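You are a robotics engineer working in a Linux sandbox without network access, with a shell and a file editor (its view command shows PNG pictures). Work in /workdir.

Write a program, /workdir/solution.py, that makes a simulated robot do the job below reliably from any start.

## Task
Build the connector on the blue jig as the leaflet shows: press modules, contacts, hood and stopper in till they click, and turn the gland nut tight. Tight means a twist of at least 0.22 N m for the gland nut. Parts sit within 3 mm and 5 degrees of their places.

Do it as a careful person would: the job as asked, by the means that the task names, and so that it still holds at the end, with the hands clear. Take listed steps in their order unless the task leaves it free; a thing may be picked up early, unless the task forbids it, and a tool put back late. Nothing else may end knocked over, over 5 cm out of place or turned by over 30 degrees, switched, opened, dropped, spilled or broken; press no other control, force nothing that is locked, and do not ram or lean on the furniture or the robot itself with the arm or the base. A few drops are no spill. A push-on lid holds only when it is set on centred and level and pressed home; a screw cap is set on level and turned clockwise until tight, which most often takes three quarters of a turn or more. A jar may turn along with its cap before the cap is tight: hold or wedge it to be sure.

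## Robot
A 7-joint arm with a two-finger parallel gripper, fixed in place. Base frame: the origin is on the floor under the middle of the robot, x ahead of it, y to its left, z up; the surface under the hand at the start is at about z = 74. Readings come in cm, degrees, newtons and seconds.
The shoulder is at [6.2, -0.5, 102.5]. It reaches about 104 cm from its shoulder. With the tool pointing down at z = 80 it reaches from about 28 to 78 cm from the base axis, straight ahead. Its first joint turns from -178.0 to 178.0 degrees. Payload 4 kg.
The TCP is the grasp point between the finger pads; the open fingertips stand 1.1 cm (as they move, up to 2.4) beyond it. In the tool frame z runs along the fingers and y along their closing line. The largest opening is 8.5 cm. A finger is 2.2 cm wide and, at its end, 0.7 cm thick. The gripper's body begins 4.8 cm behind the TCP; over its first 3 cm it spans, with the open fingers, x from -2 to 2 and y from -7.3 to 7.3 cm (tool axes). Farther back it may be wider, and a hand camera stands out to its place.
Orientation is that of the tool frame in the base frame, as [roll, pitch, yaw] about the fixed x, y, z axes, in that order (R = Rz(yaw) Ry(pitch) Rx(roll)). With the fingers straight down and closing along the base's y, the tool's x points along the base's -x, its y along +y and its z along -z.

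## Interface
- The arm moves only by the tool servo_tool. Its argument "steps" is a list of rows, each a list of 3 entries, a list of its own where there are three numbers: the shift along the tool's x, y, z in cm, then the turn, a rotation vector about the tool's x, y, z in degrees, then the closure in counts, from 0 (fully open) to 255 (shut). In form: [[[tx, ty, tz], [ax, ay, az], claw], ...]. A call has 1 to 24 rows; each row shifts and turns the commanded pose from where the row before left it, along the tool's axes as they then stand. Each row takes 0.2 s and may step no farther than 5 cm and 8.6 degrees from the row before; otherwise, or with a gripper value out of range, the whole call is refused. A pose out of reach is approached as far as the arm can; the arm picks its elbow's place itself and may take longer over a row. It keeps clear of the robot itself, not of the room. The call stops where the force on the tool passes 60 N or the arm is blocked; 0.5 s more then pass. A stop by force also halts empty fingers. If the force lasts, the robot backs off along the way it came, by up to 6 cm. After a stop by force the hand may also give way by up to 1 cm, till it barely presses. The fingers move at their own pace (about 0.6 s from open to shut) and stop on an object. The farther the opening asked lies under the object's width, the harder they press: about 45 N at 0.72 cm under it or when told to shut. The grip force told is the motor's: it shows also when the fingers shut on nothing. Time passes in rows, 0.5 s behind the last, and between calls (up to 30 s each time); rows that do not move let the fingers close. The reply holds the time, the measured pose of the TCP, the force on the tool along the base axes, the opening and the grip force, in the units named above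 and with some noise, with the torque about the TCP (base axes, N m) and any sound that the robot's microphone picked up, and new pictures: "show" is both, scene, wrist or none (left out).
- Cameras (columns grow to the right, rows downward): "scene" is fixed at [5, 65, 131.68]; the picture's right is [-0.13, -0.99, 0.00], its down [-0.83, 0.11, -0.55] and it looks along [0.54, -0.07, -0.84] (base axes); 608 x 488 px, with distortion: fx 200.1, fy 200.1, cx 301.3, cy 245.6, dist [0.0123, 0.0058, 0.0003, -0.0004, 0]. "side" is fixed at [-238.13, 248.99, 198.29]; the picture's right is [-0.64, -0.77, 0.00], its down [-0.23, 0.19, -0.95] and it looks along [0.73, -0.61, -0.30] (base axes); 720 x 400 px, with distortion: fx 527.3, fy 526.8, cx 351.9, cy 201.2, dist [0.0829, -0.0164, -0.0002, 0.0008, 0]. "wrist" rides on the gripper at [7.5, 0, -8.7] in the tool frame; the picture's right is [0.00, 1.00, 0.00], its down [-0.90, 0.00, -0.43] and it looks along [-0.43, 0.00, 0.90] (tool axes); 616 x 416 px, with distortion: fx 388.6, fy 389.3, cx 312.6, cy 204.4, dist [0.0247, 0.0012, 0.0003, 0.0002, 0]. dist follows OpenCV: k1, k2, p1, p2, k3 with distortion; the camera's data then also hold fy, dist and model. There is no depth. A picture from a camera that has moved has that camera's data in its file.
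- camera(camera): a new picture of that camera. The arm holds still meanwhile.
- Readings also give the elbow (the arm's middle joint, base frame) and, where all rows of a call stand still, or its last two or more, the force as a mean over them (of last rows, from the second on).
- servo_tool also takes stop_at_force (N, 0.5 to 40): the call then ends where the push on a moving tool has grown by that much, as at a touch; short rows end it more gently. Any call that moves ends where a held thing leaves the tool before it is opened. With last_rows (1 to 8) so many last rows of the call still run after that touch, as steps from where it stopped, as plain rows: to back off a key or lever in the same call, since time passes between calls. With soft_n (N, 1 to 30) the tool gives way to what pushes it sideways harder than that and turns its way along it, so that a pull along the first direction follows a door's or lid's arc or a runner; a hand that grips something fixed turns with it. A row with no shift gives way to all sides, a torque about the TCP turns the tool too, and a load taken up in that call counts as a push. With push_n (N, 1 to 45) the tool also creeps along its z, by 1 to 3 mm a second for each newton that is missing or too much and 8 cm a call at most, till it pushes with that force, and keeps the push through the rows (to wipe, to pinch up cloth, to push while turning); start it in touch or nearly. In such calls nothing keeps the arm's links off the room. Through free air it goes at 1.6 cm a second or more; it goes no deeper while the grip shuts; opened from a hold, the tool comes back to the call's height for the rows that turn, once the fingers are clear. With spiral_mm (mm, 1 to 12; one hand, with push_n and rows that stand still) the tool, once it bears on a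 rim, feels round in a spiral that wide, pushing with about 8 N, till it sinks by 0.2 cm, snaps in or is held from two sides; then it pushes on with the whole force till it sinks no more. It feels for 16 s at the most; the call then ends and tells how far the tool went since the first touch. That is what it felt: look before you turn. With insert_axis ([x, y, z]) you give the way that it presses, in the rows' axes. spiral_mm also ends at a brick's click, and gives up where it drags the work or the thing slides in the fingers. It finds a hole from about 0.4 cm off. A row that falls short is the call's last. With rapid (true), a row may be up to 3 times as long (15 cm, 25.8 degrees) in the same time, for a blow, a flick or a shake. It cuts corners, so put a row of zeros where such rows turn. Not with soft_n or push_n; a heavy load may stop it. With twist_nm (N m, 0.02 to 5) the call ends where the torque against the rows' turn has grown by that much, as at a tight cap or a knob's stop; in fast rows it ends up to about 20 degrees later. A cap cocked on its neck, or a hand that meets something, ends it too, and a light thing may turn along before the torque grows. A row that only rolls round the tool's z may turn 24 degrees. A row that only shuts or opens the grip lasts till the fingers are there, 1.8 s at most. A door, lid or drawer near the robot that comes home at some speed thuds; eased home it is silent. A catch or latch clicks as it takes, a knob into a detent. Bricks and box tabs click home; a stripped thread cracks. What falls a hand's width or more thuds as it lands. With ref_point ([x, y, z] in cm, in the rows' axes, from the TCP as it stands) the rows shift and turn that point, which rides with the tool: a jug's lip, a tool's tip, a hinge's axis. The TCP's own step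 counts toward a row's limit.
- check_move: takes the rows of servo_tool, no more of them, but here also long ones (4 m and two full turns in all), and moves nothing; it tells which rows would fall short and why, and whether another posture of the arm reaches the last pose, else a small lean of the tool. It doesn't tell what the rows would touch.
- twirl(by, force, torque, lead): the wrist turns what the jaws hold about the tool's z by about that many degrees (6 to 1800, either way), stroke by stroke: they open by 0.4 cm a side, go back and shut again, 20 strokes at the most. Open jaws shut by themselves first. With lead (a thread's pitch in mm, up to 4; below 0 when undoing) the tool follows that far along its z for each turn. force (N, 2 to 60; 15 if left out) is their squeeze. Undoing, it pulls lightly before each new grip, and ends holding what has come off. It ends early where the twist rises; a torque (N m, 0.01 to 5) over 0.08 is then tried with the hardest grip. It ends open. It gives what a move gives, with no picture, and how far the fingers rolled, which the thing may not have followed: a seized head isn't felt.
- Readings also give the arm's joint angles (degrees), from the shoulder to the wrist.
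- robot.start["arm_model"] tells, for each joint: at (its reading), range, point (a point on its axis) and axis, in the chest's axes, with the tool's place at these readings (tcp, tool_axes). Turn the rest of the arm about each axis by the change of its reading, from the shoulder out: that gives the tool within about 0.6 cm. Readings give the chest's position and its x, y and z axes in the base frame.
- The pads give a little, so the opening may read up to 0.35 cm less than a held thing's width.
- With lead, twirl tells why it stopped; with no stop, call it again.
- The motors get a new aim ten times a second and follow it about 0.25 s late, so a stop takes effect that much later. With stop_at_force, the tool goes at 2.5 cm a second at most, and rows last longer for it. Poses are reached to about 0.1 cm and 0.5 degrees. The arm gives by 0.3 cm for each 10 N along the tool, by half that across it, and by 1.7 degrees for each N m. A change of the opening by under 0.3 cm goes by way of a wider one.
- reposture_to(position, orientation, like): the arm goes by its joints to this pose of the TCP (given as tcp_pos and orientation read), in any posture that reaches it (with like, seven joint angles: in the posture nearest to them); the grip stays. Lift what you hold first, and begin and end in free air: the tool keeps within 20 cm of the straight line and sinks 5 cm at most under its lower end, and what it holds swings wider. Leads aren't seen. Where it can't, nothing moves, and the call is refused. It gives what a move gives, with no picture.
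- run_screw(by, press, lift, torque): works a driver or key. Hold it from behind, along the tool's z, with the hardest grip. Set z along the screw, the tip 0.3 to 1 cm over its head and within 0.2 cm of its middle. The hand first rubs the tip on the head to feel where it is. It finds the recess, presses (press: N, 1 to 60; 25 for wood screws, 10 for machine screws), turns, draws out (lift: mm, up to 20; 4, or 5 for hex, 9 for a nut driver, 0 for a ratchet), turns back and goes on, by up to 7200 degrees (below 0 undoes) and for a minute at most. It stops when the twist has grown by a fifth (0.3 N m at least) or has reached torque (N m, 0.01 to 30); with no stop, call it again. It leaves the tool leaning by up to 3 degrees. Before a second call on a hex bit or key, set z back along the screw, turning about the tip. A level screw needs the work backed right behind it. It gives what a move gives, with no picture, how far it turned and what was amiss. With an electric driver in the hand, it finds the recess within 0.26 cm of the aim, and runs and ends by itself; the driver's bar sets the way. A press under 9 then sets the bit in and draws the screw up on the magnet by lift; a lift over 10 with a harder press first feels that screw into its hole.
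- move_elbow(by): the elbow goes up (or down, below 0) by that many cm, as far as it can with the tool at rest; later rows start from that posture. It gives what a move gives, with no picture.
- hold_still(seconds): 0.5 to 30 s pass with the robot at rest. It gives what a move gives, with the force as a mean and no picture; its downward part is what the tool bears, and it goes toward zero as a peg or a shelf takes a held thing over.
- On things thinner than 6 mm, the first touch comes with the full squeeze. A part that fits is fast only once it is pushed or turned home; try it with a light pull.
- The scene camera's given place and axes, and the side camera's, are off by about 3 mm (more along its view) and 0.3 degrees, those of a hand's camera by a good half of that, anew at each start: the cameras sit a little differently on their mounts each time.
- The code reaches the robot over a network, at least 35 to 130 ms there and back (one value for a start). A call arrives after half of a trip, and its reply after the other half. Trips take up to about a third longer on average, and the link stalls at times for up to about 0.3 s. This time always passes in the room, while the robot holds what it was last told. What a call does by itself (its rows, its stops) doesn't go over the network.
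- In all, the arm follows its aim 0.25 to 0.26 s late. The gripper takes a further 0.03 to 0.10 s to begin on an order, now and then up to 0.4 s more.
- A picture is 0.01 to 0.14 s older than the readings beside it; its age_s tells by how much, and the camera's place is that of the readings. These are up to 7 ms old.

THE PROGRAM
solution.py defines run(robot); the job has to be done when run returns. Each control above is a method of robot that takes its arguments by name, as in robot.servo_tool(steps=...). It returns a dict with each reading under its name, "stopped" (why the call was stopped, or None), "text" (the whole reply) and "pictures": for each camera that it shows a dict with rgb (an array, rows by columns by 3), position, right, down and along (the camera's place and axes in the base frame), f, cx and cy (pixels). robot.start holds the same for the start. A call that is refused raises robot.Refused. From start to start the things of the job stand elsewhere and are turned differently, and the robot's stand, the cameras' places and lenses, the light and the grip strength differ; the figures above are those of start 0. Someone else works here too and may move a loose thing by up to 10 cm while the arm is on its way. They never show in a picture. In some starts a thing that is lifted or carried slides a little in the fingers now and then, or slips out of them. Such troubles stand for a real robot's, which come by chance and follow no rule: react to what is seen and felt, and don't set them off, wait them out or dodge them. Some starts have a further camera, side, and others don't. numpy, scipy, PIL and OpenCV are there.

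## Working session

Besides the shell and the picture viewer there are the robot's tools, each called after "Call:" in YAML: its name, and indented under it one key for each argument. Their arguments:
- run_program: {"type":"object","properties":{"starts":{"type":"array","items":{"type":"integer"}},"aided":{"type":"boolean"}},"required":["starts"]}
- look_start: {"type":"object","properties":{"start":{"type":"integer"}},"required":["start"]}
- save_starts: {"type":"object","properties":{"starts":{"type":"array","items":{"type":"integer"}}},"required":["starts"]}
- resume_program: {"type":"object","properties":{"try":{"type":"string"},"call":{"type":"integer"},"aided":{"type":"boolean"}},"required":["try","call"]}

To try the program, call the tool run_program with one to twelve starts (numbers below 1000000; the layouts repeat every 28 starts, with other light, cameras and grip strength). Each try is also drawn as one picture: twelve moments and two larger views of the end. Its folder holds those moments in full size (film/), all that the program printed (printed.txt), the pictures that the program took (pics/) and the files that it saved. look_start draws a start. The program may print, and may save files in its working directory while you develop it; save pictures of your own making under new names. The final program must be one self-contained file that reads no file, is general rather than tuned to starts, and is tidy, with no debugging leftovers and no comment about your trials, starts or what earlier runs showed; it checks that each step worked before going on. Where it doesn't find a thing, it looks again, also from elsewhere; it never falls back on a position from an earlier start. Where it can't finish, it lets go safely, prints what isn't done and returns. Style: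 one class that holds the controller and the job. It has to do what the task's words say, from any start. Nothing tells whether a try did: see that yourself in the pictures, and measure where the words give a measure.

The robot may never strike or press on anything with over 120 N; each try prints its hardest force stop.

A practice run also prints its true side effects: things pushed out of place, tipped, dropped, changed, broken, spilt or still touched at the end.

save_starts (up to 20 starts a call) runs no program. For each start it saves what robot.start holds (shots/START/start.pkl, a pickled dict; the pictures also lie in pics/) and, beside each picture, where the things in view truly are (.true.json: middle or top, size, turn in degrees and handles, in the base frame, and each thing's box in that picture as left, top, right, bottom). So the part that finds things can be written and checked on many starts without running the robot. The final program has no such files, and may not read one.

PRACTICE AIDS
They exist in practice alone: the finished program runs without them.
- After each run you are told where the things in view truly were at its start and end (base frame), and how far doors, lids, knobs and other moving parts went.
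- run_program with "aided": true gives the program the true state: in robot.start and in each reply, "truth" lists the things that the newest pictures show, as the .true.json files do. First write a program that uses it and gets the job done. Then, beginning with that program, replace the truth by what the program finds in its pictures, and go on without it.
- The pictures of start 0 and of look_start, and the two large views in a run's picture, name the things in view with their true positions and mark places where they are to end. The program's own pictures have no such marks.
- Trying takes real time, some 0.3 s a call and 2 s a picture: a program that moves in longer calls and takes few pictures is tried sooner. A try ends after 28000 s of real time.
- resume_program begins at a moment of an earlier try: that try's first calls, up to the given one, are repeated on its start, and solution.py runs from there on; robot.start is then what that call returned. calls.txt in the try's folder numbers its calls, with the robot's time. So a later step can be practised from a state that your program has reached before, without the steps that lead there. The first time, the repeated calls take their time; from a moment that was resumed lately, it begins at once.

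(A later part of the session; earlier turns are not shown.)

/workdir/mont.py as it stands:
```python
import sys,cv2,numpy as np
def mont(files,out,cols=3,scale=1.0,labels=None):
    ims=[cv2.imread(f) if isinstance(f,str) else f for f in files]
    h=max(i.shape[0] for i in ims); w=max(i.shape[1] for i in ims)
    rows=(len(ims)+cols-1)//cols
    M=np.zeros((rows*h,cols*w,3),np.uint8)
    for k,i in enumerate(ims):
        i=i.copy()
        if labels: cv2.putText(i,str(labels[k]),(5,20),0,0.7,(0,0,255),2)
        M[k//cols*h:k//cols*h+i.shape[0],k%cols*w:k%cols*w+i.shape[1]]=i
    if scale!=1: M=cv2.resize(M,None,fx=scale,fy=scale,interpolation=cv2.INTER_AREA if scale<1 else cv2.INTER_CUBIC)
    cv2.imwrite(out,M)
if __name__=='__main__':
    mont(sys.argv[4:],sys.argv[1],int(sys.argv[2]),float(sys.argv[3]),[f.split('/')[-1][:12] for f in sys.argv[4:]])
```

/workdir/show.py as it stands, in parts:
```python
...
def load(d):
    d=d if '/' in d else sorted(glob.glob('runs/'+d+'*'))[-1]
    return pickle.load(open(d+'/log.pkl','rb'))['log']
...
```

```bash
cd /workdir && cat src/p3_job.py; cat dev.py dev_a.py
```

```text
    def look_at(self, point, far=24, swing=0, slant=0):
        """A picture of a point: from about that far, swung round the upright and slanted away from the robot."""
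        wishes = product((0, 6, 14), range(-120, 121, 30), range(-20, 41, 10))
        for more, yaw, tilt in sorted(wishes, key=lambda w: w[0] / 6 + abs(w[1] - swing) / 50 + abs(w[2] - slant) / 14):
            eye = shift(*point) @ turn(z=self.azimuth(point)) @ turn(y=-tilt) @ shift(z=far + more)
            pose = eye @ turn(z=yaw) @ turn(y=-20) @ DOWN @ shift(*-self.mount[:3, 3])
            sight = np.linspace(point, eye[:3, 3], 20)[3:]
            if (self.solve(pose) is not None and self.clearance([pose], 8.5, load=self.held) > 3
                    and self.gap(self.bodies(set(self.things) - {"leaflet"}), sight).min() > 1):
                self.travel(pose)
                return self.snap()
        raise Trouble("no place to look from")

    def middle(self, name):
        thing = self.things[name]
        return carry(thing.pose, np.array([0, 0, thing.kind.spots[0, 2]]))

    def locate(self, name):
        """Finds a thing afresh: near where it last was, from two sides, and else all over the table."""
        if name in self.things:
            point, views = self.middle(name), []
            big = self.things[name].kind.spots.max() > 5
            for far, swing, slant in ((27 if big else 22, 0, 0), (36, 60, 20), (36, -60, 20)):
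                views.append(self.look_at(point, far, swing, slant))
                if self.find(views, name, point, 14):
                    if np.linalg.norm(self.middle(name) - point) < 4 or self.find(
                            [self.look_at(self.middle(name), 27 if big else 22)], name, self.middle(name), 4):
                        return
            del self.things[name]
        if not self.find(self.sweep(), name):
            raise Trouble(f"the {name} is not to be found")
        self.find([self.look_at(self.middle(name))], name, self.middle(name), 14)

    def take_stock(self):
        """Finds the things on the table and sets the camera's place on the hand right."""
        views = self.sweep()
        for name in ("leaflet", "jig"):
            if not self.find(views, name) and not self.find(self.sweep(), name):
                raise Trouble(f"the {name} is not to be found")
        for name in ("hood", "housing", "gasket", *COLOURS, "block", "rest", "nut", "grommet", "stopper"):
            self.find(views, name)
        self.calibrate()
        for name in list(self.things):
            if name != "jig":
                self.find(views, name, self.things[name].pose[:3, 3], 4)
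        self.order = self.read_leaflet(views)

    def calibrate(self):
        """Fits the jig and the camera's place on the hand together, in pictures from all round."""
        for _ in range(3):
            self.locate("jig")
            jig, mount = self.things["jig"], self.mount
            views = [self.look_at(self.middle("jig"), *wish) for wish in ((27, -90, 0), (21, 0, 30), (27, 90, 0), (20, 0, -20))]
            result = self.fit(views, [(jig.kind, jig.pose)], (1, 1, 0.1, 0, 0, 5), self.bodies(["jig"]),
                              (12, 8, 5, 3, 2, 2), mount_spread=(0.3, 0.3, 0.4, 0.3, 0.3, 0.3))
            if result.match > 0.7:
                jig.pose = result.motion @ jig.pose
                self.table_z = self.table[2, 3] = jig.pose[2, 3]
                return
            self.mount = mount
        raise Trouble("the jig cannot be measured")

    def read_leaflet(self, views):
        """The order of the modules in the leaflet's fourth picture, from the jig's -x end."""
        sheet = self.things["leaflet"].pose
        patch = grid((-0.2, 0, 0.2), (-0.25, 0, 0.25), 0)
        spots = np.c_[MODULE_SPOTS, np.zeros(4)][:, None] + patch
        for attempt in range(3):
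            best = 0, None
            for view, offset in product(views, grid(np.arange(-0.4, 0.5, 0.2), np.arange(-1.2, 1.3, 0.2), 0)):
                pixels = self.project(view, carry(sheet, spots + offset))
                share = {colour: self.lookup(self.shade(view, ALIKE.get(colour, (colour,))[0]), pixels).mean(1)
                         for colour in COLOURS}
                for order in permutations(COLOURS):
                    best = max(best, (np.prod([share[colour][k] for k, colour in enumerate(order)]), order), key=lambda b: b[0])
            if best[0] > 0.3:
                return best[1]
            views = [self.look_at(carry(sheet, spots[1, 4]), 28, 30 * attempt, 40)]
        raise Trouble("the leaflet cannot be read")

    def find_contacts(self):
        """Notes down the contacts that stand in the block."""
        self.locate("block")
        views = [self.look_at(self.middle("block"), 26, swing, 10) for swing in (-40, 40)]
        for name in [name for name in self.things if sort_of(name) == "contact"]:
            del self.things[name]
        count = 0
        while self.find(views, f"contact {count}", self.middle("block"), 13):
            count += 1

    # ---------------------------------------------------------------- handling parts

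    def plan(self, name, seat):
        """Chooses how to hold a part, so that it can be both taken where it is and set on its seat."""
        fitting, part = FITTINGS[sort_of(name)], self.things[name].pose
        wishes = [(rank * 2 + abs(lean) / 8 + abs(wrap(heading(part[:3, 0]) + yaw - self.azimuth(part[:3, 3]))) / 200,
                   hold, lean, yaw) for rank, hold in enumerate(fitting.holds)
                  for lean in (0, 8, -8, 16, -16, 24, -24, 31, -31, 38) for yaw in hold.yaws]
        best = None
        for cost, hold, lean, yaw in sorted(wishes, key=lambda wish: wish[0]):
            if best and cost >= best.cost:
                break
            hand = (shift(z=hold.low + 1.1 * abs(np.sin(np.radians(lean)))) @ turn(z=yaw) @ turn(y=-lean) @ DOWN
                    @ shift(z=-fingertip(hold.width)))
            poses = [shift(z=z) @ part @ hand for z in (0, 1, 2, 3.5)]
            if any(self.solve(pose) is None for pose in poses[::3]):
                continue
            room = self.clearance(poses, hold.width + 1.4, [name])
            if room < 0.15:
                continue
            option = SimpleNamespace(name=name, kind=self.things[name].kind, hold=hold, yaw=yaw, hand=hand, grip=inverse(hand))
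            setting = self.plan_setting(option, seat)
            if setting:
                option.cost = cost + 2 * max(0, 1 - room) + setting.cost
                best = option if not best or option.cost < best.cost else best
        if not best:
            raise Trouble(f"no way to hold the {name}")
        return best

    def plan_setting(self, load, seat):
        """The best turn for a held part on its seat, and how far short of the seat the fingers have to stop."""
        fitting = FITTINGS[sort_of(load.name)]
        options = []
        for yaw in [yaw - load.yaw for yaw in fitting.yaws] if fitting.yaws else ENDS:
            pose = self.things["jig"].pose @ shift(*seat) @ turn(z=yaw) @ inverse(load.grip)
            options.append((abs(wrap(heading(pose[:3, 1]) + 90 - self.azimuth(pose[:3, 3]))) / 200, yaw, pose))
        best = None
        for cost, yaw, pose in sorted(options, key=lambda option: option[0]):
            above = shift(z=fitting.mouth + 3) @ pose
            if (best and cost >= best.cost) or self.solve(pose) is None or self.solve(above) is None:
                continue
            room = self.clearance([pose, above], load.hold.width + 1, [load.name, "jig"])
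            rest = set(self.things) - {"jig"}
            short = next((z for z in np.arange(0, fitting.mouth - 1.1, 0.2)
                          if self.clearance([shift(z=z) @ pose], load.hold.width + 0.7, rest) > 0.04), None)
            if room > 0.5 and short is not None:
                cost += short + max(0, 2.5 - room)
                if not best or cost < best.cost:
                    best = SimpleNamespace(cost=cost, yaw=yaw, short=short)
        return best

    def track(self, name, views, spread=0.4):
        """Fits a thing to new pictures where it is taken to be. Returns whether it is there."""
        thing, others = self.things[name], self.bodies([name])
        leans = 1.5 * (thing.pose[2, 2] < 0.9995)
        result = self.fit(views, [(thing.kind, thing.pose)],
                          (spread, spread, 0.1 * leans, leans, leans, 3 if thing.kind.period else 0), others, (12, 8, 5, 3, 2))
        pose = result.motion @ thing.pose
        if result.match < 0.55 or self.colour_share(views, thing.kind, pose, others) < 0.5:
            return False
        thing.pose = pose
        return True

    def pick(self, name, seat):
        """Takes a part up."""
        if sort_of(name) != "contact":
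            self.locate(name)
        for attempt in range(3):
            load = self.plan(name, seat)
            hover = top(load.kind) - load.hold.low + 2.5 + 2 * (load.kind.spots.max() > 5)
            self.open_to(min(load.hold.width + 1.4, 8.5), move=False)
            self.travel(self.raised(self.things[name].pose @ load.hand, 0, 0, hover))
            if self.track(name, [self.snap()]):
                break
            self.locate(name)
        else:
            raise Trouble(f"the {name} cannot be measured")
        part = self.things[name].pose
        goal = part @ load.hand
        depth = top(load.kind) - load.hold.low
        self.sink(goal, (depth + 1.2, depth + 0.4))
        if self.lower(self.tool[2, 3] - goal[2, 3], 6, 0.35):
            raise Trouble(f"the fingers touched something beside the {name}")
        self.sink(goal, (0,))
        miss = inverse(self.tool) @ goal
        self.open_to(0)
        if abs(self.reading["grip_width"] + 0.1 - load.hold.width) > 0.4:
            raise Trouble(f"the fingers did not shut on the {name}")
        load.grip = shift(miss[0, 3], 0, miss[2, 3]) @ turn(y=turn_of(miss)[1]) @ inverse(load.hand)
        load.origin = self.things.pop(name).pose
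        self.held = load
        self.lift(3.2)

    def check_hold(self):
        """Takes a picture and measures how the part lies in the fingers."""
        load = self.held
        if abs(self.reading["grip_width"] + 0.1 - load.hold.width) > 0.4:
            raise Trouble(f"the {load.name} has left the fingers")
        view = self.snap()
        pose = self.tool @ load.grip
        best = self.fit([view], [(load.kind, pose)], (0.15, 0.05, 0.15, 0, 2, 0), [], in_hand=True, frame=self.tool @ shift(z=1))
        load.grip = inverse(self.tool) @ best.motion @ pose
        load.match = best.match
        return view

    def measure_assembly(self, view, hover):
        """Measures the assembly past the part in the hand, from where that hides it least."""
        jig = self.things["jig"]

        def shown(pose):
            trial = SimpleNamespace(**{**vars(view), "tool": pose})
            points, _, outward, _ = self.contour(trial, jig.kind, jig.pose)
            return self.in_sight(trial, points + 0.06 * outward, self.bodies(), view.free).sum()

        poses = [shift(*hover[:3, 1] * side + (0, 0, up)) @ hover for side, up in ((8, 1), (-8, 1), (11, 6), (-11, 6), (7, 12), (-7, 12))]
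        poses = [pose for pose in poses if self.solve(pose) is not None
                 and self.clearance([pose], self.reading["grip_width"], load=self.held) > 1.5]
        poses.sort(key=lambda pose: apart(pose, hover) - shown(pose) / 3)
        if self.held.kind.spots.max() < 5 and self.track("jig", [view], 0.3):
            return True
        for pose in poses[:2]:
            self.travel(pose)
            if self.track("jig", [self.snap()], 0.3):
                return True
        return False

    def bring(self, seat):
        """Carries the held part over its seat. Returns the tool's pose with the part seated, and the plan for that."""
        load, fitting = self.held, FITTINGS[sort_of(self.held.name)]
        for _ in range(3):
            setting = self.plan_setting(load, seat)
            if not setting:
                raise Trouble(f"no way to set the {load.name}")
            hover = shift(z=max(fitting.mouth, top(self.kinds["jig"]) - seat[2]) + 1.8) @ self.seated(seat, setting.yaw)
            self.travel(hover)
            if self.measure_assembly(self.check_hold(), hover):
                if apart(self.tool, hover) > 2:
                    self.travel(hover)
                    self.check_hold()
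                return setting
            self.locate("jig")
        raise Trouble("the assembly cannot be measured")

    def seated(self, seat, yaw):
        """The tool's pose when the held part is on its seat."""
        return self.things["jig"].pose @ shift(*seat) @ turn(z=yaw) @ inverse(self.held.grip)

    def feel(self, force, **options):
        """Pushes straight down with a force, with the tool's own feel for it."""
        self.send([self.tool] * 8, push_n=force, insert_axis=(-self.tool[2, :3]).tolist(), **options)

    def let_go(self):
        self.open_to(self.held.hold.width + 0.7)
        self.held = None

    def insert(self, seat):
        """Sets the held part in and lets go of it. Returns how far it is still over its seat."""
        load, fitting = self.held, FITTINGS[sort_of(self.held.name)]
        setting = self.bring(seat)
        goal = self.seated(seat, setting.yaw)

        def gap():
            return self.tool[2, 3] - goal[2, 3]

        self.sink(goal, (fitting.mouth + 1.0, fitting.mouth + 0.35), load.grip[:3, 3])
        self.clicked = False
        force = 16 if fitting.clicks else 8
        self.lower(gap() - setting.short + (0 if setting.short else 0.7), force, 0.2)
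        if not self.clicked and gap() > setting.short + 0.3:
            self.feel(force, spiral_mm=4)
        left = gap()
        self.let_go()
        self.lift(top(load.kind) - load.hold.low + 1.2)
        return left

    def press(self, kind, seat, left, force=25):
        """Presses a part home with the shut fingers. Returns how far it is still over its seat."""
        crown = self.things["jig"].pose @ shift(*seat) @ shift(z=top(kind))
        goal = shift(*crown[:3, 3]) @ turn(z=heading(self.tool[:3, 1]) + 90) @ DOWN @ shift(z=-fingertip(0))
        self.open_to(0, move=False)
        self.lift(1.0)
        self.sink(goal, (left + 1.4, left + 0.5))
        self.lower(left + 1.6, force, 0.15)
        left = self.tool[2, 3] - goal[2, 3]
        self.lift(2.5)
        return left

    def fit_part(self, name, seat):
        """Takes a part, sets it on its seat and checks that it is home."""
        kind, fitting = self.kinds[sort_of(name)], FITTINGS[sort_of(name)]
        self.pick(name, seat)
        left = self.insert(seat)
        if fitting.clicks and not self.clicked:
            left = self.press(kind, seat, left)
        if left > 0.3 and not self.clicked:
            raise Trouble(f"the {name} is not home")
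        self.kinds["jig"] = self.things["jig"].kind = joined(self.kinds["jig"], kind, seat)

    def steps(self):
        cells = [(k - 1.5) * CELL_PITCH for k in range(4)]
        return [("housing", (0, 0, JIG_TOP)), ("gasket", (0, 0, 3.8)),
                *((colour, (x, 0, 2.0)) for colour, x in zip(self.order, cells)),
                *(("contact", (x, y, 4.4)) for x in cells for y in (-HOLE_Y, HOLE_Y)),
                ("hood", (0, 0, 4.5)), ("grommet", (0, 0, 10.95))]

    def do_step(self, name, seat):
        if name == "contact":
            if not any(sort_of(other) == name for other in self.things):
                self.find_contacts()
            name = min((other for other in self.things if sort_of(other) == name), key=lambda o: apart(self.things[o].pose, self.things["jig"].pose))
        self.fit_part(name, seat)


import pickle,time,os,traceback
TN={'connector jig':'jig','connector housing':'housing','housing gasket':'gasket','rubber grommet':'grommet','orange module':'orange','white module':'white','blue module':'blue','green module':'green','connector hood':'hood','gland nut':'nut','gland stopper':'stopper','connector leaflet':'leaflet','connector parts block':'block','connector shell rest':'rest','power contact':'contact'}
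class Wrap:
    def __init__(s,robot,d): s.r=robot; s.n=0; s.start=robot.start; s.Refused=robot.Refused; s.d=d; s.truth=[]
    def __getattr__(s,k):
        f=getattr(s.r,k)
        def g(**a):
            s.n+=1; r=f(**a)
            if 'truth' in r and r['truth']: s.truth=r['truth']
            if k!='camera':
                o={x:(np.round(y,2).tolist() if x=='insert_axis' else y) for x,y in a.items() if x not in('steps','like','position','orientation')}
                s.d.note(f"  #{s.n} {k[:5]} {len(a.get('steps',[]))} {o or ''} p{r['tcp_pos']} f{r['force']} tq{r['wrist_torque'][2]} w{r['grip_width']} j3 {r['joint angles'][2]} j7 {r['joint angles'][6]} {r['stopped'] or ''} {r.get('heard') or ''} {r.get('the tool went since the first touch','')}")
            return r
        return g
class Dev(ConnectorBuilder):
    def __init__(s,robot,ck=None):
        s.log=[]; s.out=open('trace.txt','w'); s.tag=''; w=Wrap(robot,s)
        if ck:
            s.__dict__.update(ck['state']); s.robot=w; w.n=ck['n']; s.take(robot.start)
        else: super().__init__(w)
    def note(s,t): s.out.write(t+'\n'); s.out.flush()
    def state(s): return {k:v for k,v in s.__dict__.items() if k not in('robot','log','out','reading')}
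    def check(s,label):
        open(f'ck_{label}.pkl','wb').write(pickle.dumps(plain(dict(state=s.state(),n=s.robot.n)))); s.note(f'== CK {label} call {s.robot.n} t={s.reading["time"]} cpu={time.process_time():.0f}')
    def view_of(s,picture):
        import sys
        f=sys._getframe(2); tag=s.tag+' '+f.f_code.co_name+'<'+f.f_back.f_code.co_name
        s.log.append(dict(pic=picture,tool=s.tool,reading={k:v for k,v in s.reading.items() if k not in('pictures','truth')},tag=tag,state=pickle.dumps(plain(s.state())),truth=s.robot.truth))
        s.note(f' pic {len(s.log)-1} {tag}')
        return super().view_of(picture)
    def err(s,name,pose,kind):
        c=carry(pose,np.array([0,0,top(KINDS[sort_of(name)])/2])); T=[t for t in s.robot.truth if TN.get(t['name'])==sort_of(name)]
        if not T or name=='leaflet': return str(c.round(2))
        t=min(T,key=lambda t:np.linalg.norm(c-t['centre'])); return f"{c.round(2)} err {(c-t['centre']).round(2)} yaw {wrap(heading(pose[:3,0])-t['yaw'],kind.period or 1e-9):.1f} tilt {np.degrees(np.arccos(min(1,pose[2,2]))):.1f}/{t['tilt']}"
    def fit(s,*a,**k):
        r=super().fit(*a,**k); s.last=(round(r.match,2),round(r.share,2),r.change.round(2)); return r
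    def find(s,views,name,*a,**k):
        r=super().find(views,name,*a,**k); t=s.things.get(name)
        s.note(f" find {name} {r} "+(f"{t.rough:.2f} {t.score:.2f} {s.err(name,t.pose,t.kind)}" if r else '')); return r
    def track(s,name,*a,**k):
        r=super().track(name,*a,**k); t=s.things[name]; s.note(f" track {name} {r} {s.last} {s.err(name,t.pose,t.kind)}"); return r
    def check_hold(s,*a,**k):
        v=super().check_hold(*a,**k); h=s.held; s.note(f" hold {s.last} {s.err(h.name,s.tool@h.grip,h.kind)}"); return v
    def plan(s,*a,**k):
        p=super().plan(*a,**k); s.note(f" plan {p.name} {p.hold} yaw {p.yaw} lean {np.degrees(np.arcsin(p.hand[2,0])):.0f} cost {p.cost:.2f}"); return p
    def calibrate(s):
        super().calibrate(); s.note(f" calib {s.last} mount {s.mount[:3,3].round(2)} {turn_of(inverse(CAMERA)@s.mount).round(2)} z {s.table_z:.2f} {s.err('jig',s.things['jig'].pose,KINDS['jig'])}")
    def insert(s,*a,**k):
        r=super().insert(*a,**k); s.note(f' inserted left {r:.2f} clicked {s.clicked}'); return r
    def press(s,*a,**k):
        r=super().press(*a,**k); s.note(f' pressed left {r:.2f} clicked {s.clicked}'); return r
    def save(s): pickle.dump(dict(log=s.log,truth=[],start={k:v for k,v in s.robot.start.items() if k!='pictures'}),open('log.pkl','wb'))
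def plain(x):
    if isinstance(x,tuple) and hasattr(x,'_fields'): return {'__nt':type(x).__name__,'v':[plain(y) for y in x]}
    if isinstance(x,SimpleNamespace): return {'__ns':plain(vars(x))}
    if isinstance(x,dict): return {k:plain(v) for k,v in x.items()}
    if isinstance(x,(list,tuple)): return type(x)(plain(y) for y in x)
    return x
def unplain(x):
    if isinstance(x,dict):
        if '__nt' in x: return globals()[x['__nt']](*[unplain(y) for y in x['v']])
        if '__ns' in x: return SimpleNamespace(**unplain(x['__ns']))
        return {k:unplain(v) for k,v in x.items()}
    if isinstance(x,(list,tuple)): return type(x)(unplain(y) for y in x)
    return x
def resume(robot):
    f='/workdir/resume.txt'
    if 'arm_model' in robot.start and robot.start['time']<0.01 or not os.path.exists(f): return Dev(robot)
    return Dev(robot,unplain(pickle.load(open('/workdir/'+open(f).read().strip(),'rb'))))
def run(robot):
    d=resume(robot)
    try:
        if not d.things:
            d.take_stock(); d.to_do=d.steps(); print(d.order)
        while d.to_do:
            d.check(len(d.to_do)); d.tag=d.to_do[0][0]
            d.do_step(*d.to_do[0]); d.to_do.pop(0)
        d.check(0)
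    except Exception: traceback.print_exc(limit=-3)
    finally: d.save()
```

```bash
cd /workdir; ls runs | tail -30; cat show.py off.py t5.py; python -c "
import json
for t in json.load(open('shots/0/pics/000_wrist.true.json' if __import__('os').path.exists('shots/0/pics/000_wrist.true.json') else 'x')): print(t)
" 2>&1 | head -30; ls shots/0 shots/0/pics
```

```text
012_start2
013_start2
014_start2
015_start0
015_start3
015_start6
015_start9
016_start1
016_start10
016_start11
016_start12
016_start13
016_start14
016_start15
016_start2
016_start4
016_start5
016_start7
016_start8
017_start1
018_start1
018_start16
018_start2
018_start22
018_start23
018_start24
018_start27
018_start5
018_start8
019_start2
import sys,glob,pickle,cv2,os,types
import numpy as np
exec(open('/workdir/lib.py').read()); exec(open('/workdir/dev.py').read())
from mont import mont
def load(d):
    d=d if '/' in d else sorted(glob.glob('runs/'+d+'*'))[-1]
    return pickle.load(open(d+'/log.pkl','rb'))['log']
def at(L,i,after=False):
    """builder in the state of picture i (after: things as at the next picture)"""
    b=ConnectorBuilder.__new__(ConnectorBuilder); b.__dict__.update(unplain(pickle.loads(L[i]['state']))); b.reading=L[i]['reading']; b.tool=L[i]['tool']
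    return b,b.view_of(L[i]['pic'])
def draw(b,view,S=1,things=None):
    im=cv2.resize(view.picture['rgb'][...,::-1],None,fx=S,fy=S,interpolation=cv2.INTER_CUBIC)
    T=[(t.kind,t.pose,view.free) for t in b.things.values()] if things is None else things
    if b.held and things is None: T.append((b.held.kind,view.tool@b.held.grip,view.past_fingers))
    for k,p,m in T:
        P=b.contour(view,k,p); ok=b.in_sight(view,P[0]+.06*P[2],[(q,x.solids) for x,q,_ in T],m)
        for q in b.project(view,P[0][ok]): cv2.circle(im,(int(round((q[0]+.5)*S-.5)),int(round((q[1]+.5)*S-.5))),1,(255,0,255),-1)
    return im
if __name__=='__main__':
    L=load(sys.argv[1]); f=sys.argv[2:]; raw='raw' in f
    sel=[i for i,l in enumerate(L) if any((x.isdigit() and int(x)==i) or (not x.isdigit() and x in l['tag']) for x in f)]
    n=len(sel); cols=1 if n==1 else 2 if n<=4 else 3; S=2.4 if n==1 else 1.5 if n<=4 else 1
    mont([draw(*at(L,i),S,[] if raw else None) for i in sel],'tmp/a.png',cols,1,[f"{i} {L[i]['tag']}" for i in sel])
import pickle,glob,sys,time,importlib,numpy as np,cv2
from lib import *
from mont import mont
class Fake:
    def __init__(s,start): s.start=start
def load(d):
    L=pickle.load(open(d+'/log.pkl','rb')); L['k']=int(d.split('start')[1]); b=ConnectorBuilder(Fake(L['start'])); return L,b
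def mkview(b,l):
    b.tool=l['tool']; b.reading=l['reading']; return b.view_of(l['pic'])
TN={'connector jig':'jig','connector housing':'housing','housing gasket':'gasket','rubber grommet':'grommet','orange module':'orange','white module':'white','blue module':'blue','green module':'green','connector hood':'hood','gland nut':'nut','gland stopper':'stopper','connector leaflet':'leaflet','connector parts block':'block','connector shell rest':'rest','power contact':'contact'}
def truth(L):
    T={}
    import json
    extra=[]
    for f in glob.glob(f"shots/{L['k']%28}/pics/*.true.json"):
        j=json.load(open(f)); extra+= j if isinstance(j,list) else j.get('things',[])
    for t in L['truth']+extra+L['start'].get('truth',[]): T.setdefault(TN.get(t['name'],t['name']),[]).append(t)
    return T
def draw(b,view,things=None,S=2):
    im=cv2.resize(view.picture['rgb'][...,::-1],None,fx=S,fy=S,interpolation=cv2.INTER_CUBIC)
    things=things or b.things
    for n,t in things.items():
        P=b.contour(view,t.kind,t.pose)
        ok=b.in_sight(view,P[0]+.06*P[2],[(x.pose,x.kind.solids) for x in things.values()],view.past_fingers)
        for q in b.project(view,P[0][ok]): cv2.circle(im,(int(round((q[0]+.5)*S-.5)),int(round((q[1]+.5)*S-.5))),1,(255,0,255),-1)
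    return im
def surveyed(d):
    L,b=load(d); V=[mkview(b,l) for l in L['log']]
    b.note_table(V,np.concatenate([b.table_points(v) for v in V])); return L,b,V
def err(b,n,T):
    k=n.split()[0]; t=b.things[n]; 
    if k not in T: return 'noT'
    h=max(p.z1 for p in t.kind.solids)/2; c=carry(t.pose,np.array([0,0,h]))
    tt=min(T[k],key=lambda x:np.linalg.norm(np.array(x['centre'])-c))
    e=c-tt['centre']; y=wrap(heading(t.pose[:3,0])-tt['yaw'],t.kind.period or 1)
    if k=='leaflet': e=carry(t.pose,np.array([0,18.4,0.]))-tt['centre']; return f"{np.hypot(*e[:2]):.1f}/{y:.0f}"
    return f"{np.hypot(*e[:2]):.1f},{e[2]:.1f}/{y:.0f}"
DIRS=sorted(glob.glob('runs/015*')+glob.glob('runs/018*')+['runs/016_start7','runs/016_start10','runs/016_start14'],key=lambda s:int(s.split('start')[1]))
from off import *
for d in DIRS:
    if len(sys.argv)>1 and d.split('start')[1] not in sys.argv[1:]: continue
    L,b,V=surveyed(d); T=truth(L); out=[]
    for n in ['leaflet','jig','block','rest','hood','housing','gasket','orange','blue','green','white','nut','grommet','stopper']:
        t0=time.time(); ok=b.find(V,n)
        out.append(f"{n}:{err(b,n,T)}({b.things[n].rough:.2f},{b.things[n].score:.2f},{time.time()-t0:.0f}s)" if ok else f"{n}:NONE({time.time()-t0:.1f}s)")
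    print(d,' '.join(out),flush=True)
    mont([draw(b,v) for v in V],'tmp/a.png',3,.55)
time_s
things
shots/0:
pics
start.pkl

shots/0/pics:
000_scene.json
000_scene.png
000_scene.true.json
000_side.json
000_side.png
000_side.true.json
000_wrist.json
000_wrist.png
000_wrist.true.json
```

```bash
cd /workdir && python - <<'E'
import json
j=json.load(open('shots/0/pics/000_wrist.true.json'))
for t in j['things']: print(t)
E
ls runs/019_start2 runs/019_start2/* | head -60; grep -v '^  #' runs/019_start2/trace.txt | tail -60; ls tmp | head -50
```

```text
{'name': 'connector jig', 'centre': [26.9, 32.9, 75.4], 'size': [20.0, 9.0, 2.8], 'yaw': 102.0, 'tilt': 0, 'foot_top_z': [74.0, 76.8]}
{'name': 'connector housing', 'centre': [67.9, 18.7, 78.1], 'size': [18.6, 5.4, 3.8], 'yaw': -35.0, 'tilt': 0, 'foot_top_z': [76.2, 80.0], 'box': [210, 204, 312, 326]}
{'name': 'housing gasket', 'centre': [62.9, 11.7, 76.5], 'size': [14.0, 5.6, 0.7], 'yaw': -35.0, 'tilt': 0, 'foot_top_z': [76.2, 76.9], 'box': [150, 173, 247, 282]}
{'name': 'rubber grommet', 'centre': [6.6, 64.7, 78.0], 'size': [1.7, 1.7, 2.7], 'yaw': -43.0, 'tilt': 0, 'foot_top_z': [76.7, 79.4]}
{'name': 'orange module', 'centre': [17.7, 61.3, 79.0], 'size': [2.8, 3.6, 4.6], 'yaw': -43.0, 'tilt': 0, 'foot_top_z': [76.7, 81.3]}
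{'name': 'power contact', 'centre': [-0.6, 57.1, 76.7], 'size': [1.0, 1.0, 4.4], 'yaw': -43.0, 'tilt': 0, 'foot_top_z': [74.5, 78.9]}
{'name': 'power contact', 'centre': [3.0, 60.9, 76.7], 'size': [1.0, 1.0, 4.4], 'yaw': -43.0, 'tilt': 0, 'foot_top_z': [74.5, 78.9]}
{'name': 'white module', 'centre': [10.2, 68.5, 79.0], 'size': [2.8, 3.6, 4.6], 'yaw': -43.0, 'tilt': 0, 'foot_top_z': [76.7, 81.3]}
{'name': 'power contact', 'centre': [3.2, 53.6, 76.7], 'size': [1.0, 1.0, 4.4], 'yaw': -43.0, 'tilt': 0, 'foot_top_z': [74.5, 78.9]}
{'name': 'power contact', 'centre': [6.8, 57.4, 76.7], 'size': [1.0, 1.0, 4.4], 'yaw': -43.0, 'tilt': 0, 'foot_top_z': [74.5, 78.9]}
{'name': 'blue module', 'centre': [21.5, 57.8, 79.0], 'size': [2.8, 3.6, 4.6], 'yaw': -43.0, 'tilt': 0, 'foot_top_z': [76.7, 81.3]}
{'name': 'power contact', 'centre': [7.0, 50.0, 76.7], 'size': [1.0, 1.0, 4.4], 'yaw': -43.0, 'tilt': 0, 'foot_top_z': [74.5, 78.9]}
{'name': 'power contact', 'centre': [10.6, 53.8, 76.7], 'size': [1.0, 1.0, 4.4], 'yaw': -43.0, 'tilt': 0, 'foot_top_z': [74.5, 78.9]}
{'name': 'green module', 'centre': [13.9, 64.9, 79.0], 'size': [2.8, 3.6, 4.6], 'yaw': -43.0, 'tilt': 0, 'foot_top_z': [76.7, 81.3]}
{'name': 'power contact', 'centre': [10.8, 46.4, 76.7], 'size': [1.0, 1.0, 4.4], 'yaw': -43.0, 'tilt': 0, 'foot_top_z': [74.5, 78.9]}
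{'name': 'power contact', 'centre': [14.4, 50.2, 76.7], 'size': [1.0, 1.0, 4.4], 'yaw': -43.0, 'tilt': 0, 'foot_top_z': [74.5, 78.9]}
runs/019_start2/calls.txt
runs/019_start2/ck_10.pkl
runs/019_start2/ck_11.pkl
runs/019_start2/ck_12.pkl
runs/019_start2/ck_13.pkl
runs/019_start2/ck_14.pkl
runs/019_start2/ck_15.pkl
runs/019_start2/ck_16.pkl
runs/019_start2/film.png
runs/019_start2/log.pkl
runs/019_start2/printed.txt
runs/019_start2/solution.py
runs/019_start2/trace.txt

runs/019_start2:
calls.txt
ck_10.pkl
ck_11.pkl
ck_12.pkl
ck_13.pkl
ck_14.pkl
ck_15.pkl
ck_16.pkl
film
film.png
log.pkl
pics
printed.txt
solution.py
trace.txt

runs/019_start2/film:
00_0s.png
01_22s.png
02_69s.png
03_101s.png
04_124s.png
05_147s.png
06_172s.png
07_204s.png
08_243s.png
09_269s.png
10_317s.png
11_353s.png

runs/019_start2/pics:
000_scene.json
000_scene.png
000_side.json
000_side.png
000_wrist.json
000_wrist.png
004_wrist.json
004_wrist.png
006_wrist.json
006_wrist.png
008_wrist.json
008_wrist.png
011_wrist.json
011_wrist.png
 hold (np.float64(0.91), np.float64(0.82), array([ 0.05, -0.04, -0.2 ,  0.  , -0.08,  0.  ])) [30.51 32.93 81.24] err [0.01 0.03 0.14] yaw 0.2 tilt 0.1/0
 pic 20 gasket measure_assembly<bring
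 track jig False (np.float64(0.91), np.float64(0.54), array([ 0.15,  0.02,  0.  ,  0.  ,  0.  , -0.14])) [30.44 32.86 75.28] err [-0.06 -0.04 -0.12] yaw 0.1 tilt 0.0/0
 pic 21 gasket measure_assembly<bring
 track jig True (np.float64(0.81), np.float64(0.49), array([ 0.05, -0.03,  0.  ,  0.  ,  0.  ,  0.06])) [30.49 32.84 75.28] err [-0.01 -0.06 -0.12] yaw 0.1 tilt 0.0/0
 pic 22 gasket check_hold<check_hold
 hold (np.float64(0.84), np.float64(0.82), array([ 0.06,  0.  , -0.01,  0.  , -0.23,  0.  ])) [30.58 32.63 81.37] err [0.08 0.03 0.07] yaw -0.0 tilt 0.4/0
 inserted left 0.24 clicked False
== CK 14 call 87 t=188.7 cpu=66
 pic 23 orange look_at<locate
 find orange True 0.60 1.00 [28.95 65.57 78.88] err [-0.05 -0.03 -0.12] yaw -0.5 tilt 0.0/0
 plan orange Hold(width=3.64, low=3.35, yaws=(0, 180)) yaw 0 lean 0 cost 0.30
 pic 24 orange pick<fit_part
 track orange True (np.float64(0.83), np.float64(1.0), array([-0.  ,  0.03,  0.  ,  0.  ,  0.  , -1.1 ])) [28.93 65.57 78.88] err [-0.07 -0.03 -0.12] yaw -1.6 tilt 0.0/0
 pic 25 orange check_hold<check_hold
 hold (np.float64(0.68), np.float64(0.81), array([ 0.15, -0.06,  0.36,  0.  , -0.12,  0.  ])) [26.2  31.51 82.94] err [-0.    0.11  0.24] yaw 0.1 tilt 0.2/0
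 track jig True (np.float64(0.72), np.float64(0.28), array([ 0.02,  0.09,  0.  ,  0.  ,  0.  , -0.07])) [30.48 32.93 75.28] err [-0.02  0.03 -0.12] yaw 0.0 tilt 0.0/0
 inserted left 0.39 clicked True
== CK 13 call 107 t=220.0 cpu=68
 pic 26 white look_at<locate
 find white True 0.60 1.00 [24.94 69.81 78.88] err [-0.06  0.01 -0.12] yaw -0.1 tilt 0.0/0
 plan white Hold(width=3.64, low=3.35, yaws=(0, 180)) yaw 0 lean 8 cost 1.46
 pic 27 white pick<fit_part
 track white True (np.float64(0.91), np.float64(1.0), array([-0.03,  0.02,  0.  ,  0.  ,  0.  , -0.33])) [24.95 69.78 78.88] err [-0.05 -0.02 -0.12] yaw -0.4 tilt 0.0/0
 pic 28 white check_hold<check_hold
 hold (np.float64(0.56), np.float64(0.83), array([ 0.03, -0.02,  0.27,  0.  , -0.1 ,  0.  ])) [29.06 32.46 84.16] err [0.06 0.06 0.96] yaw 0.1 tilt 0.0/4
 track jig True (np.float64(0.7), np.float64(0.28), array([ 0.05,  0.  ,  0.  ,  0.  ,  0.  , -0.02])) [30.53 32.95 75.28] err [ 0.03  0.05 -0.12] yaw 0.0 tilt 0.0/0
 inserted left 0.96 clicked True
== CK 12 call 131 t=255.5 cpu=70
 pic 29 blue look_at<locate
 find blue True 0.60 1.00 [35.24 58.1  78.88] err [-0.06  0.   -0.12] yaw -0.3 tilt 0.0/0
 plan blue Hold(width=3.64, low=3.35, yaws=(0, 180)) yaw 0 lean 0 cost 0.51
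 pic 30 blue pick<fit_part
 track blue True (np.float64(0.87), np.float64(1.0), array([-0.02,  0.01,  0.  ,  0.  ,  0.  ,  0.13])) [35.25 58.08 78.88] err [-0.05 -0.02 -0.12] yaw -0.2 tilt 0.0/0
 pic 31 blue check_hold<check_hold
 hold (np.float64(0.96), np.float64(0.77), array([-0.05, -0.05,  0.02,  0.  , -0.6 ,  0.  ])) [32.04 33.3  84.64] err [-0.06  0.   -0.16] yaw 0.0 tilt 0.8/0
 track jig True (np.float64(0.62), np.float64(0.26), array([-0.05,  0.03,  0.  ,  0.  ,  0.  , -0.1 ])) [30.47 32.96 75.28] err [-0.03  0.06 -0.12] yaw -0.1 tilt 0.0/0
 inserted left 0.09 clicked True
== CK 11 call 155 t=297.0 cpu=73
 pic 32 green look_at<locate
 find green True 0.60 0.98 [28.34 55.47 78.88] err [-0.06 -0.03 -0.12] yaw -0.1 tilt 0.0/0
 plan green Hold(width=3.64, low=3.35, yaws=(0, 180)) yaw 0 lean 0 cost 0.28
 pic 33 green pick<fit_part
 track green True (np.float64(0.88), np.float64(1.0), array([-0.01,  0.06,  0.  ,  0.  ,  0.  , -0.54])) [28.29 55.51 78.88] err [-0.11  0.01 -0.12] yaw -0.7 tilt 0.0/0
 pic 34 green check_hold<check_hold
 hold (np.float64(0.96), np.float64(0.77), array([ 0.01, -0.04,  0.03,  0.  , -0.59,  0.  ])) [34.76 34.54 84.62] err [-0.04  0.04 -0.18] yaw 0.1 tilt 0.5/0
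 track jig True (np.float64(0.66), np.float64(0.3), array([-0.04, -0.01,  0.  ,  0.  ,  0.  , -0.03])) [30.43 32.93 75.28] err [-0.07  0.03 -0.12] yaw -0.1 tilt 0.0/0
 inserted left 0.01 clicked True
== CK 10 call 175 t=327.3 cpu=74
 pic 35 contact overlook<sweep
 pic 36 contact overlook<sweep
 pic 37 contact overlook<sweep
 pic 38 contact overlook<sweep
 pic 39 contact overlook<sweep
 find block True 0.33 0.48 [ 58.99 -30.73  75.23]
 pic 40 contact look_at<locate
 find block False 
 pic 41 contact look_at<find_contacts
 pic 42 contact look_at<find_contacts
 find contact 0 False 
a.png
b.png
col.pkl
m2.npy
o1.txt
o2.txt
```

View /workdir/start0/pics/000_wrist.png

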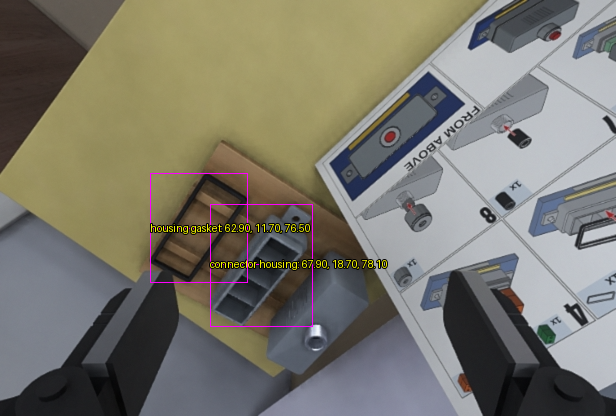

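```bash
cd /workdir && cat t9.py; cat > t10.py <<'E'
from off import *
for k in range(30):
    im=cv2.imread(f'shots/{k}/pics/000_wrist.png')[...,::-1].astype(np.float32)
    h,s,v=cv2.split(cv2.cvtColor(cv2.GaussianBlur(im,(0,0),1.5),cv2.COLOR_RGB2HSV))
    m=(h>36)&(h<85)&(s>.2)&(v>40)
    print(k,f"{m.mean():.2f} H",np.percentile(h[m],[5,50,95]).round(),'S',np.percentile(s[m],[5,50,95]).round(2),'V',np.percentile(v[m],[5,50,95]).round(),end=' | \n'[k%2*3:] if k%2 else ' | ')
E
python t10.py
```

```text
import pickle,numpy as np,cv2
R=pickle.load(open('tmp/col.pkl','rb'))
for mode in ('paper','none'):
  print(mode)
  for n in ['table','floor','leaflet','jig','blue','hood','housing','nut','white','gasket','grommet','orange','green','block','rest','stopper']:
    A=[]
    for d,(S,bal,_) in R.items():
        if n in S and len(S[n]):
            h=cv2.cvtColor((S[n][None,:,:3]*(bal if mode=='paper' else 1)).astype(np.float32),cv2.COLOR_RGB2HSV)[0]; h[:,2]/=S[n][:,3]; h[h[:,0]>320,0]-=360
            A.append(np.percentile(h,[15,85],axis=0))
    A=np.array(A); print(f"{n:8s} n={len(A)} H {A[:,0,0].min():.0f}-{A[:,1,0].max():.0f} S {A[:,0,1].min():.2f}-{A[:,1,1].max():.2f} V {A[:,0,2].min():.2f}-{A[:,1,2].max():.2f}")
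0 0.29 H [49. 51. 52.] S [0.34 0.37 0.39] V [116. 154. 168.] | 1 0.32 H [45. 49. 50.] S [0.33 0.38 0.41] V [122. 180. 220.]
2 0.39 H [51. 53. 54.] S [0.34 0.36 0.39] V [123. 171. 186.] | 3 0.31 H [40. 53. 54.] S [0.33 0.39 0.42] V [ 94. 151. 172.]
4 0.32 H [47. 49. 50.] S [0.32 0.34 0.37] V [121. 168. 185.] | 5 0.27 H [44. 50. 51.] S [0.33 0.4  0.42] V [ 95. 142. 163.]
6 0.26 H [48. 51. 52.] S [0.32 0.37 0.4 ] V [101. 156. 180.] | 7 0.28 H [44. 46. 47.] S [0.34 0.38 0.43] V [126. 202. 232.]
8 0.38 H [46. 48. 49.] S [0.35 0.38 0.41] V [129. 189. 216.] | 9 0.31 H [48. 50. 51.] S [0.32 0.35 0.38] V [116. 166. 197.]
10 0.34 H [44. 47. 48.] S [0.34 0.37 0.39] V [115. 170. 190.] | 11 0.39 H [54. 58. 59.] S [0.26 0.29 0.32] V [ 99. 153. 176.]
12 0.22 H [47. 50. 51.] S [0.3  0.36 0.38] V [ 93. 126. 138.] | 13 0.25 H [47. 51. 52.] S [0.31 0.39 0.42] V [101. 144. 170.]
14 0.32 H [37. 62. 64.] S [0.27 0.3  0.36] V [ 80. 151. 165.] | 15 0.29 H [49. 57. 58.] S [0.29 0.32 0.35] V [106. 168. 183.]
16 0.30 H [43. 46. 47.] S [0.36 0.43 0.46] V [107. 162. 180.] | 17 0.28 H [50. 53. 54.] S [0.35 0.37 0.45] V [ 97. 149. 172.]
18 0.29 H [43. 48. 49.] S [0.34 0.4  0.43] V [109. 157. 184.] | 19 0.35 H [51. 58. 59.] S [0.27 0.3  0.34] V [ 97. 148. 167.]
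20 0.27 H [43. 53. 54.] S [0.3  0.38 0.41] V [ 68. 121. 137.] | 21 0.44 H [44. 46. 47.] S [0.31 0.36 0.39] V [147. 214. 254.]
22 0.24 H [46. 48. 50.] S [0.31 0.37 0.4 ] V [ 99. 140. 195.] | 23 0.40 H [47. 50. 51.] S [0.35 0.37 0.4 ] V [112. 170. 189.]
24 0.30 H [49. 51. 52.] S [0.32 0.35 0.4 ] V [ 87. 150. 168.] | 25 0.34 H [54. 58. 59.] S [0.29 0.31 0.34] V [109. 159. 169.]
26 0.20 H [43. 48. 50.] S [0.32 0.36 0.4 ] V [ 79. 113. 130.] | 27 0.27 H [48. 52. 53.] S [0.34 0.37 0.41] V [106. 157. 177.]
28 0.26 H [46. 51. 52.] S [0.31 0.34 0.38] V [119. 171. 202.] | 29 0.27 H [49. 53. 54.] S [0.3  0.33 0.36] V [127. 188. 211.]
```

```bash
cd /workdir && cat > t9.py <<'E'
import pickle,numpy as np,cv2
R=pickle.load(open('tmp/col.pkl','rb'))
TT=np.median([np.median(S['table'][:,:3],0)*bal/(np.median(S['table'][:,:3],0)*bal)[0] for S,bal,_ in R.values()],0); print(TT)
for mode in ('paper','table'):
  print(mode)
  for n in ['table','floor','leaflet','jig','blue','hood','housing','nut','white','gasket','grommet','orange','green','block','rest','stopper']:
    A=[]
    for d,(S,bal,_) in R.items():
        if mode=='table':
            t=np.median(S['table'][:,:3],0); bal=TT*t[0]/t
        if n in S and len(S[n]):
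            h=cv2.cvtColor((S[n][None,:,:3]*bal).astype(np.float32),cv2.COLOR_RGB2HSV)[0]; h[:,2]/=S[n][:,3]; h[h[:,0]>320,0]-=360
            A.append(np.percentile(h,[15,85],axis=0))
    A=np.array(A); print(f"{n:8s} n={len(A)} H {A[:,0,0].min():.0f}-{A[:,1,0].max():.0f} S {A[:,0,1].min():.2f}-{A[:,1,1].max():.2f} V {A[:,0,2].min():.2f}-{A[:,1,2].max():.2f}")
E
python t9.py
```

```text
[1.        0.9256607 0.609133 ]
paper
table    n=16 H 32-50 S 0.35-0.42 V 0.65-1.18
floor    n=16 H 21-227 S 0.04-0.28 V 0.33-0.88
leaflet  n=16 H 15-267 S 0.00-0.19 V 0.60-1.33
jig      n=16 H 224-227 S 0.44-0.62 V 0.66-0.96
blue     n=16 H 219-223 S 0.60-0.74 V 0.88-1.12
hood     n=16 H 211-225 S 0.10-0.15 V 0.43-1.03
housing  n=16 H 199-222 S 0.05-0.13 V 0.56-0.88
nut      n=16 H 203-226 S 0.03-0.09 V 0.89-1.16
white    n=16 H 20-277 S 0.00-0.09 V 1.10-1.41
gasket   n=16 H -3-36 S 0.05-0.33 V 0.19-0.34
grommet  n=16 H -3-284 S 0.03-0.35 V 0.12-0.52
orange   n=16 H 20-25 S 0.63-0.80 V 0.99-1.33
green    n=16 H 132-142 S 0.45-0.64 V 0.65-0.95
block    n=15 H 28-33 S 0.36-0.48 V 0.55-1.05
rest     n=13 H 29-33 S 0.38-0.49 V 0.32-1.00
stopper  n=16 H -1-3 S 0.56-0.76 V 0.85-1.19
table
table    n=16 H 35-55 S 0.36-0.42 V 0.64-1.14
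floor    n=16 H 21-223 S 0.03-0.27 V 0.32-0.87
leaflet  n=16 H 13-255 S 0.00-0.20 V 0.59-1.33
jig      n=16 H 222-227 S 0.43-0.62 V 0.65-0.96
blue     n=16 H 218-223 S 0.59-0.74 V 0.87-1.11
hood     n=16 H 196-225 S 0.08-0.17 V 0.43-1.03
housing  n=16 H 185-223 S 0.05-0.13 V 0.54-0.87
nut      n=16 H 174-226 S 0.01-0.09 V 0.91-1.13
white    n=16 H -17-276 S 0.00-0.07 V 1.10-1.29
gasket   n=16 H 1-45 S 0.04-0.32 V 0.18-0.34
grommet  n=16 H -8-292 S 0.02-0.34 V 0.12-0.51
orange   n=16 H 20-26 S 0.63-0.80 V 1.02-1.22
green    n=16 H 131-142 S 0.45-0.64 V 0.66-0.87
block    n=15 H 28-37 S 0.37-0.48 V 0.54-1.00
rest     n=13 H 29-34 S 0.39-0.49 V 0.32-0.97
stopper  n=16 H -1-3 S 0.56-0.76 V 0.86-1.17
```

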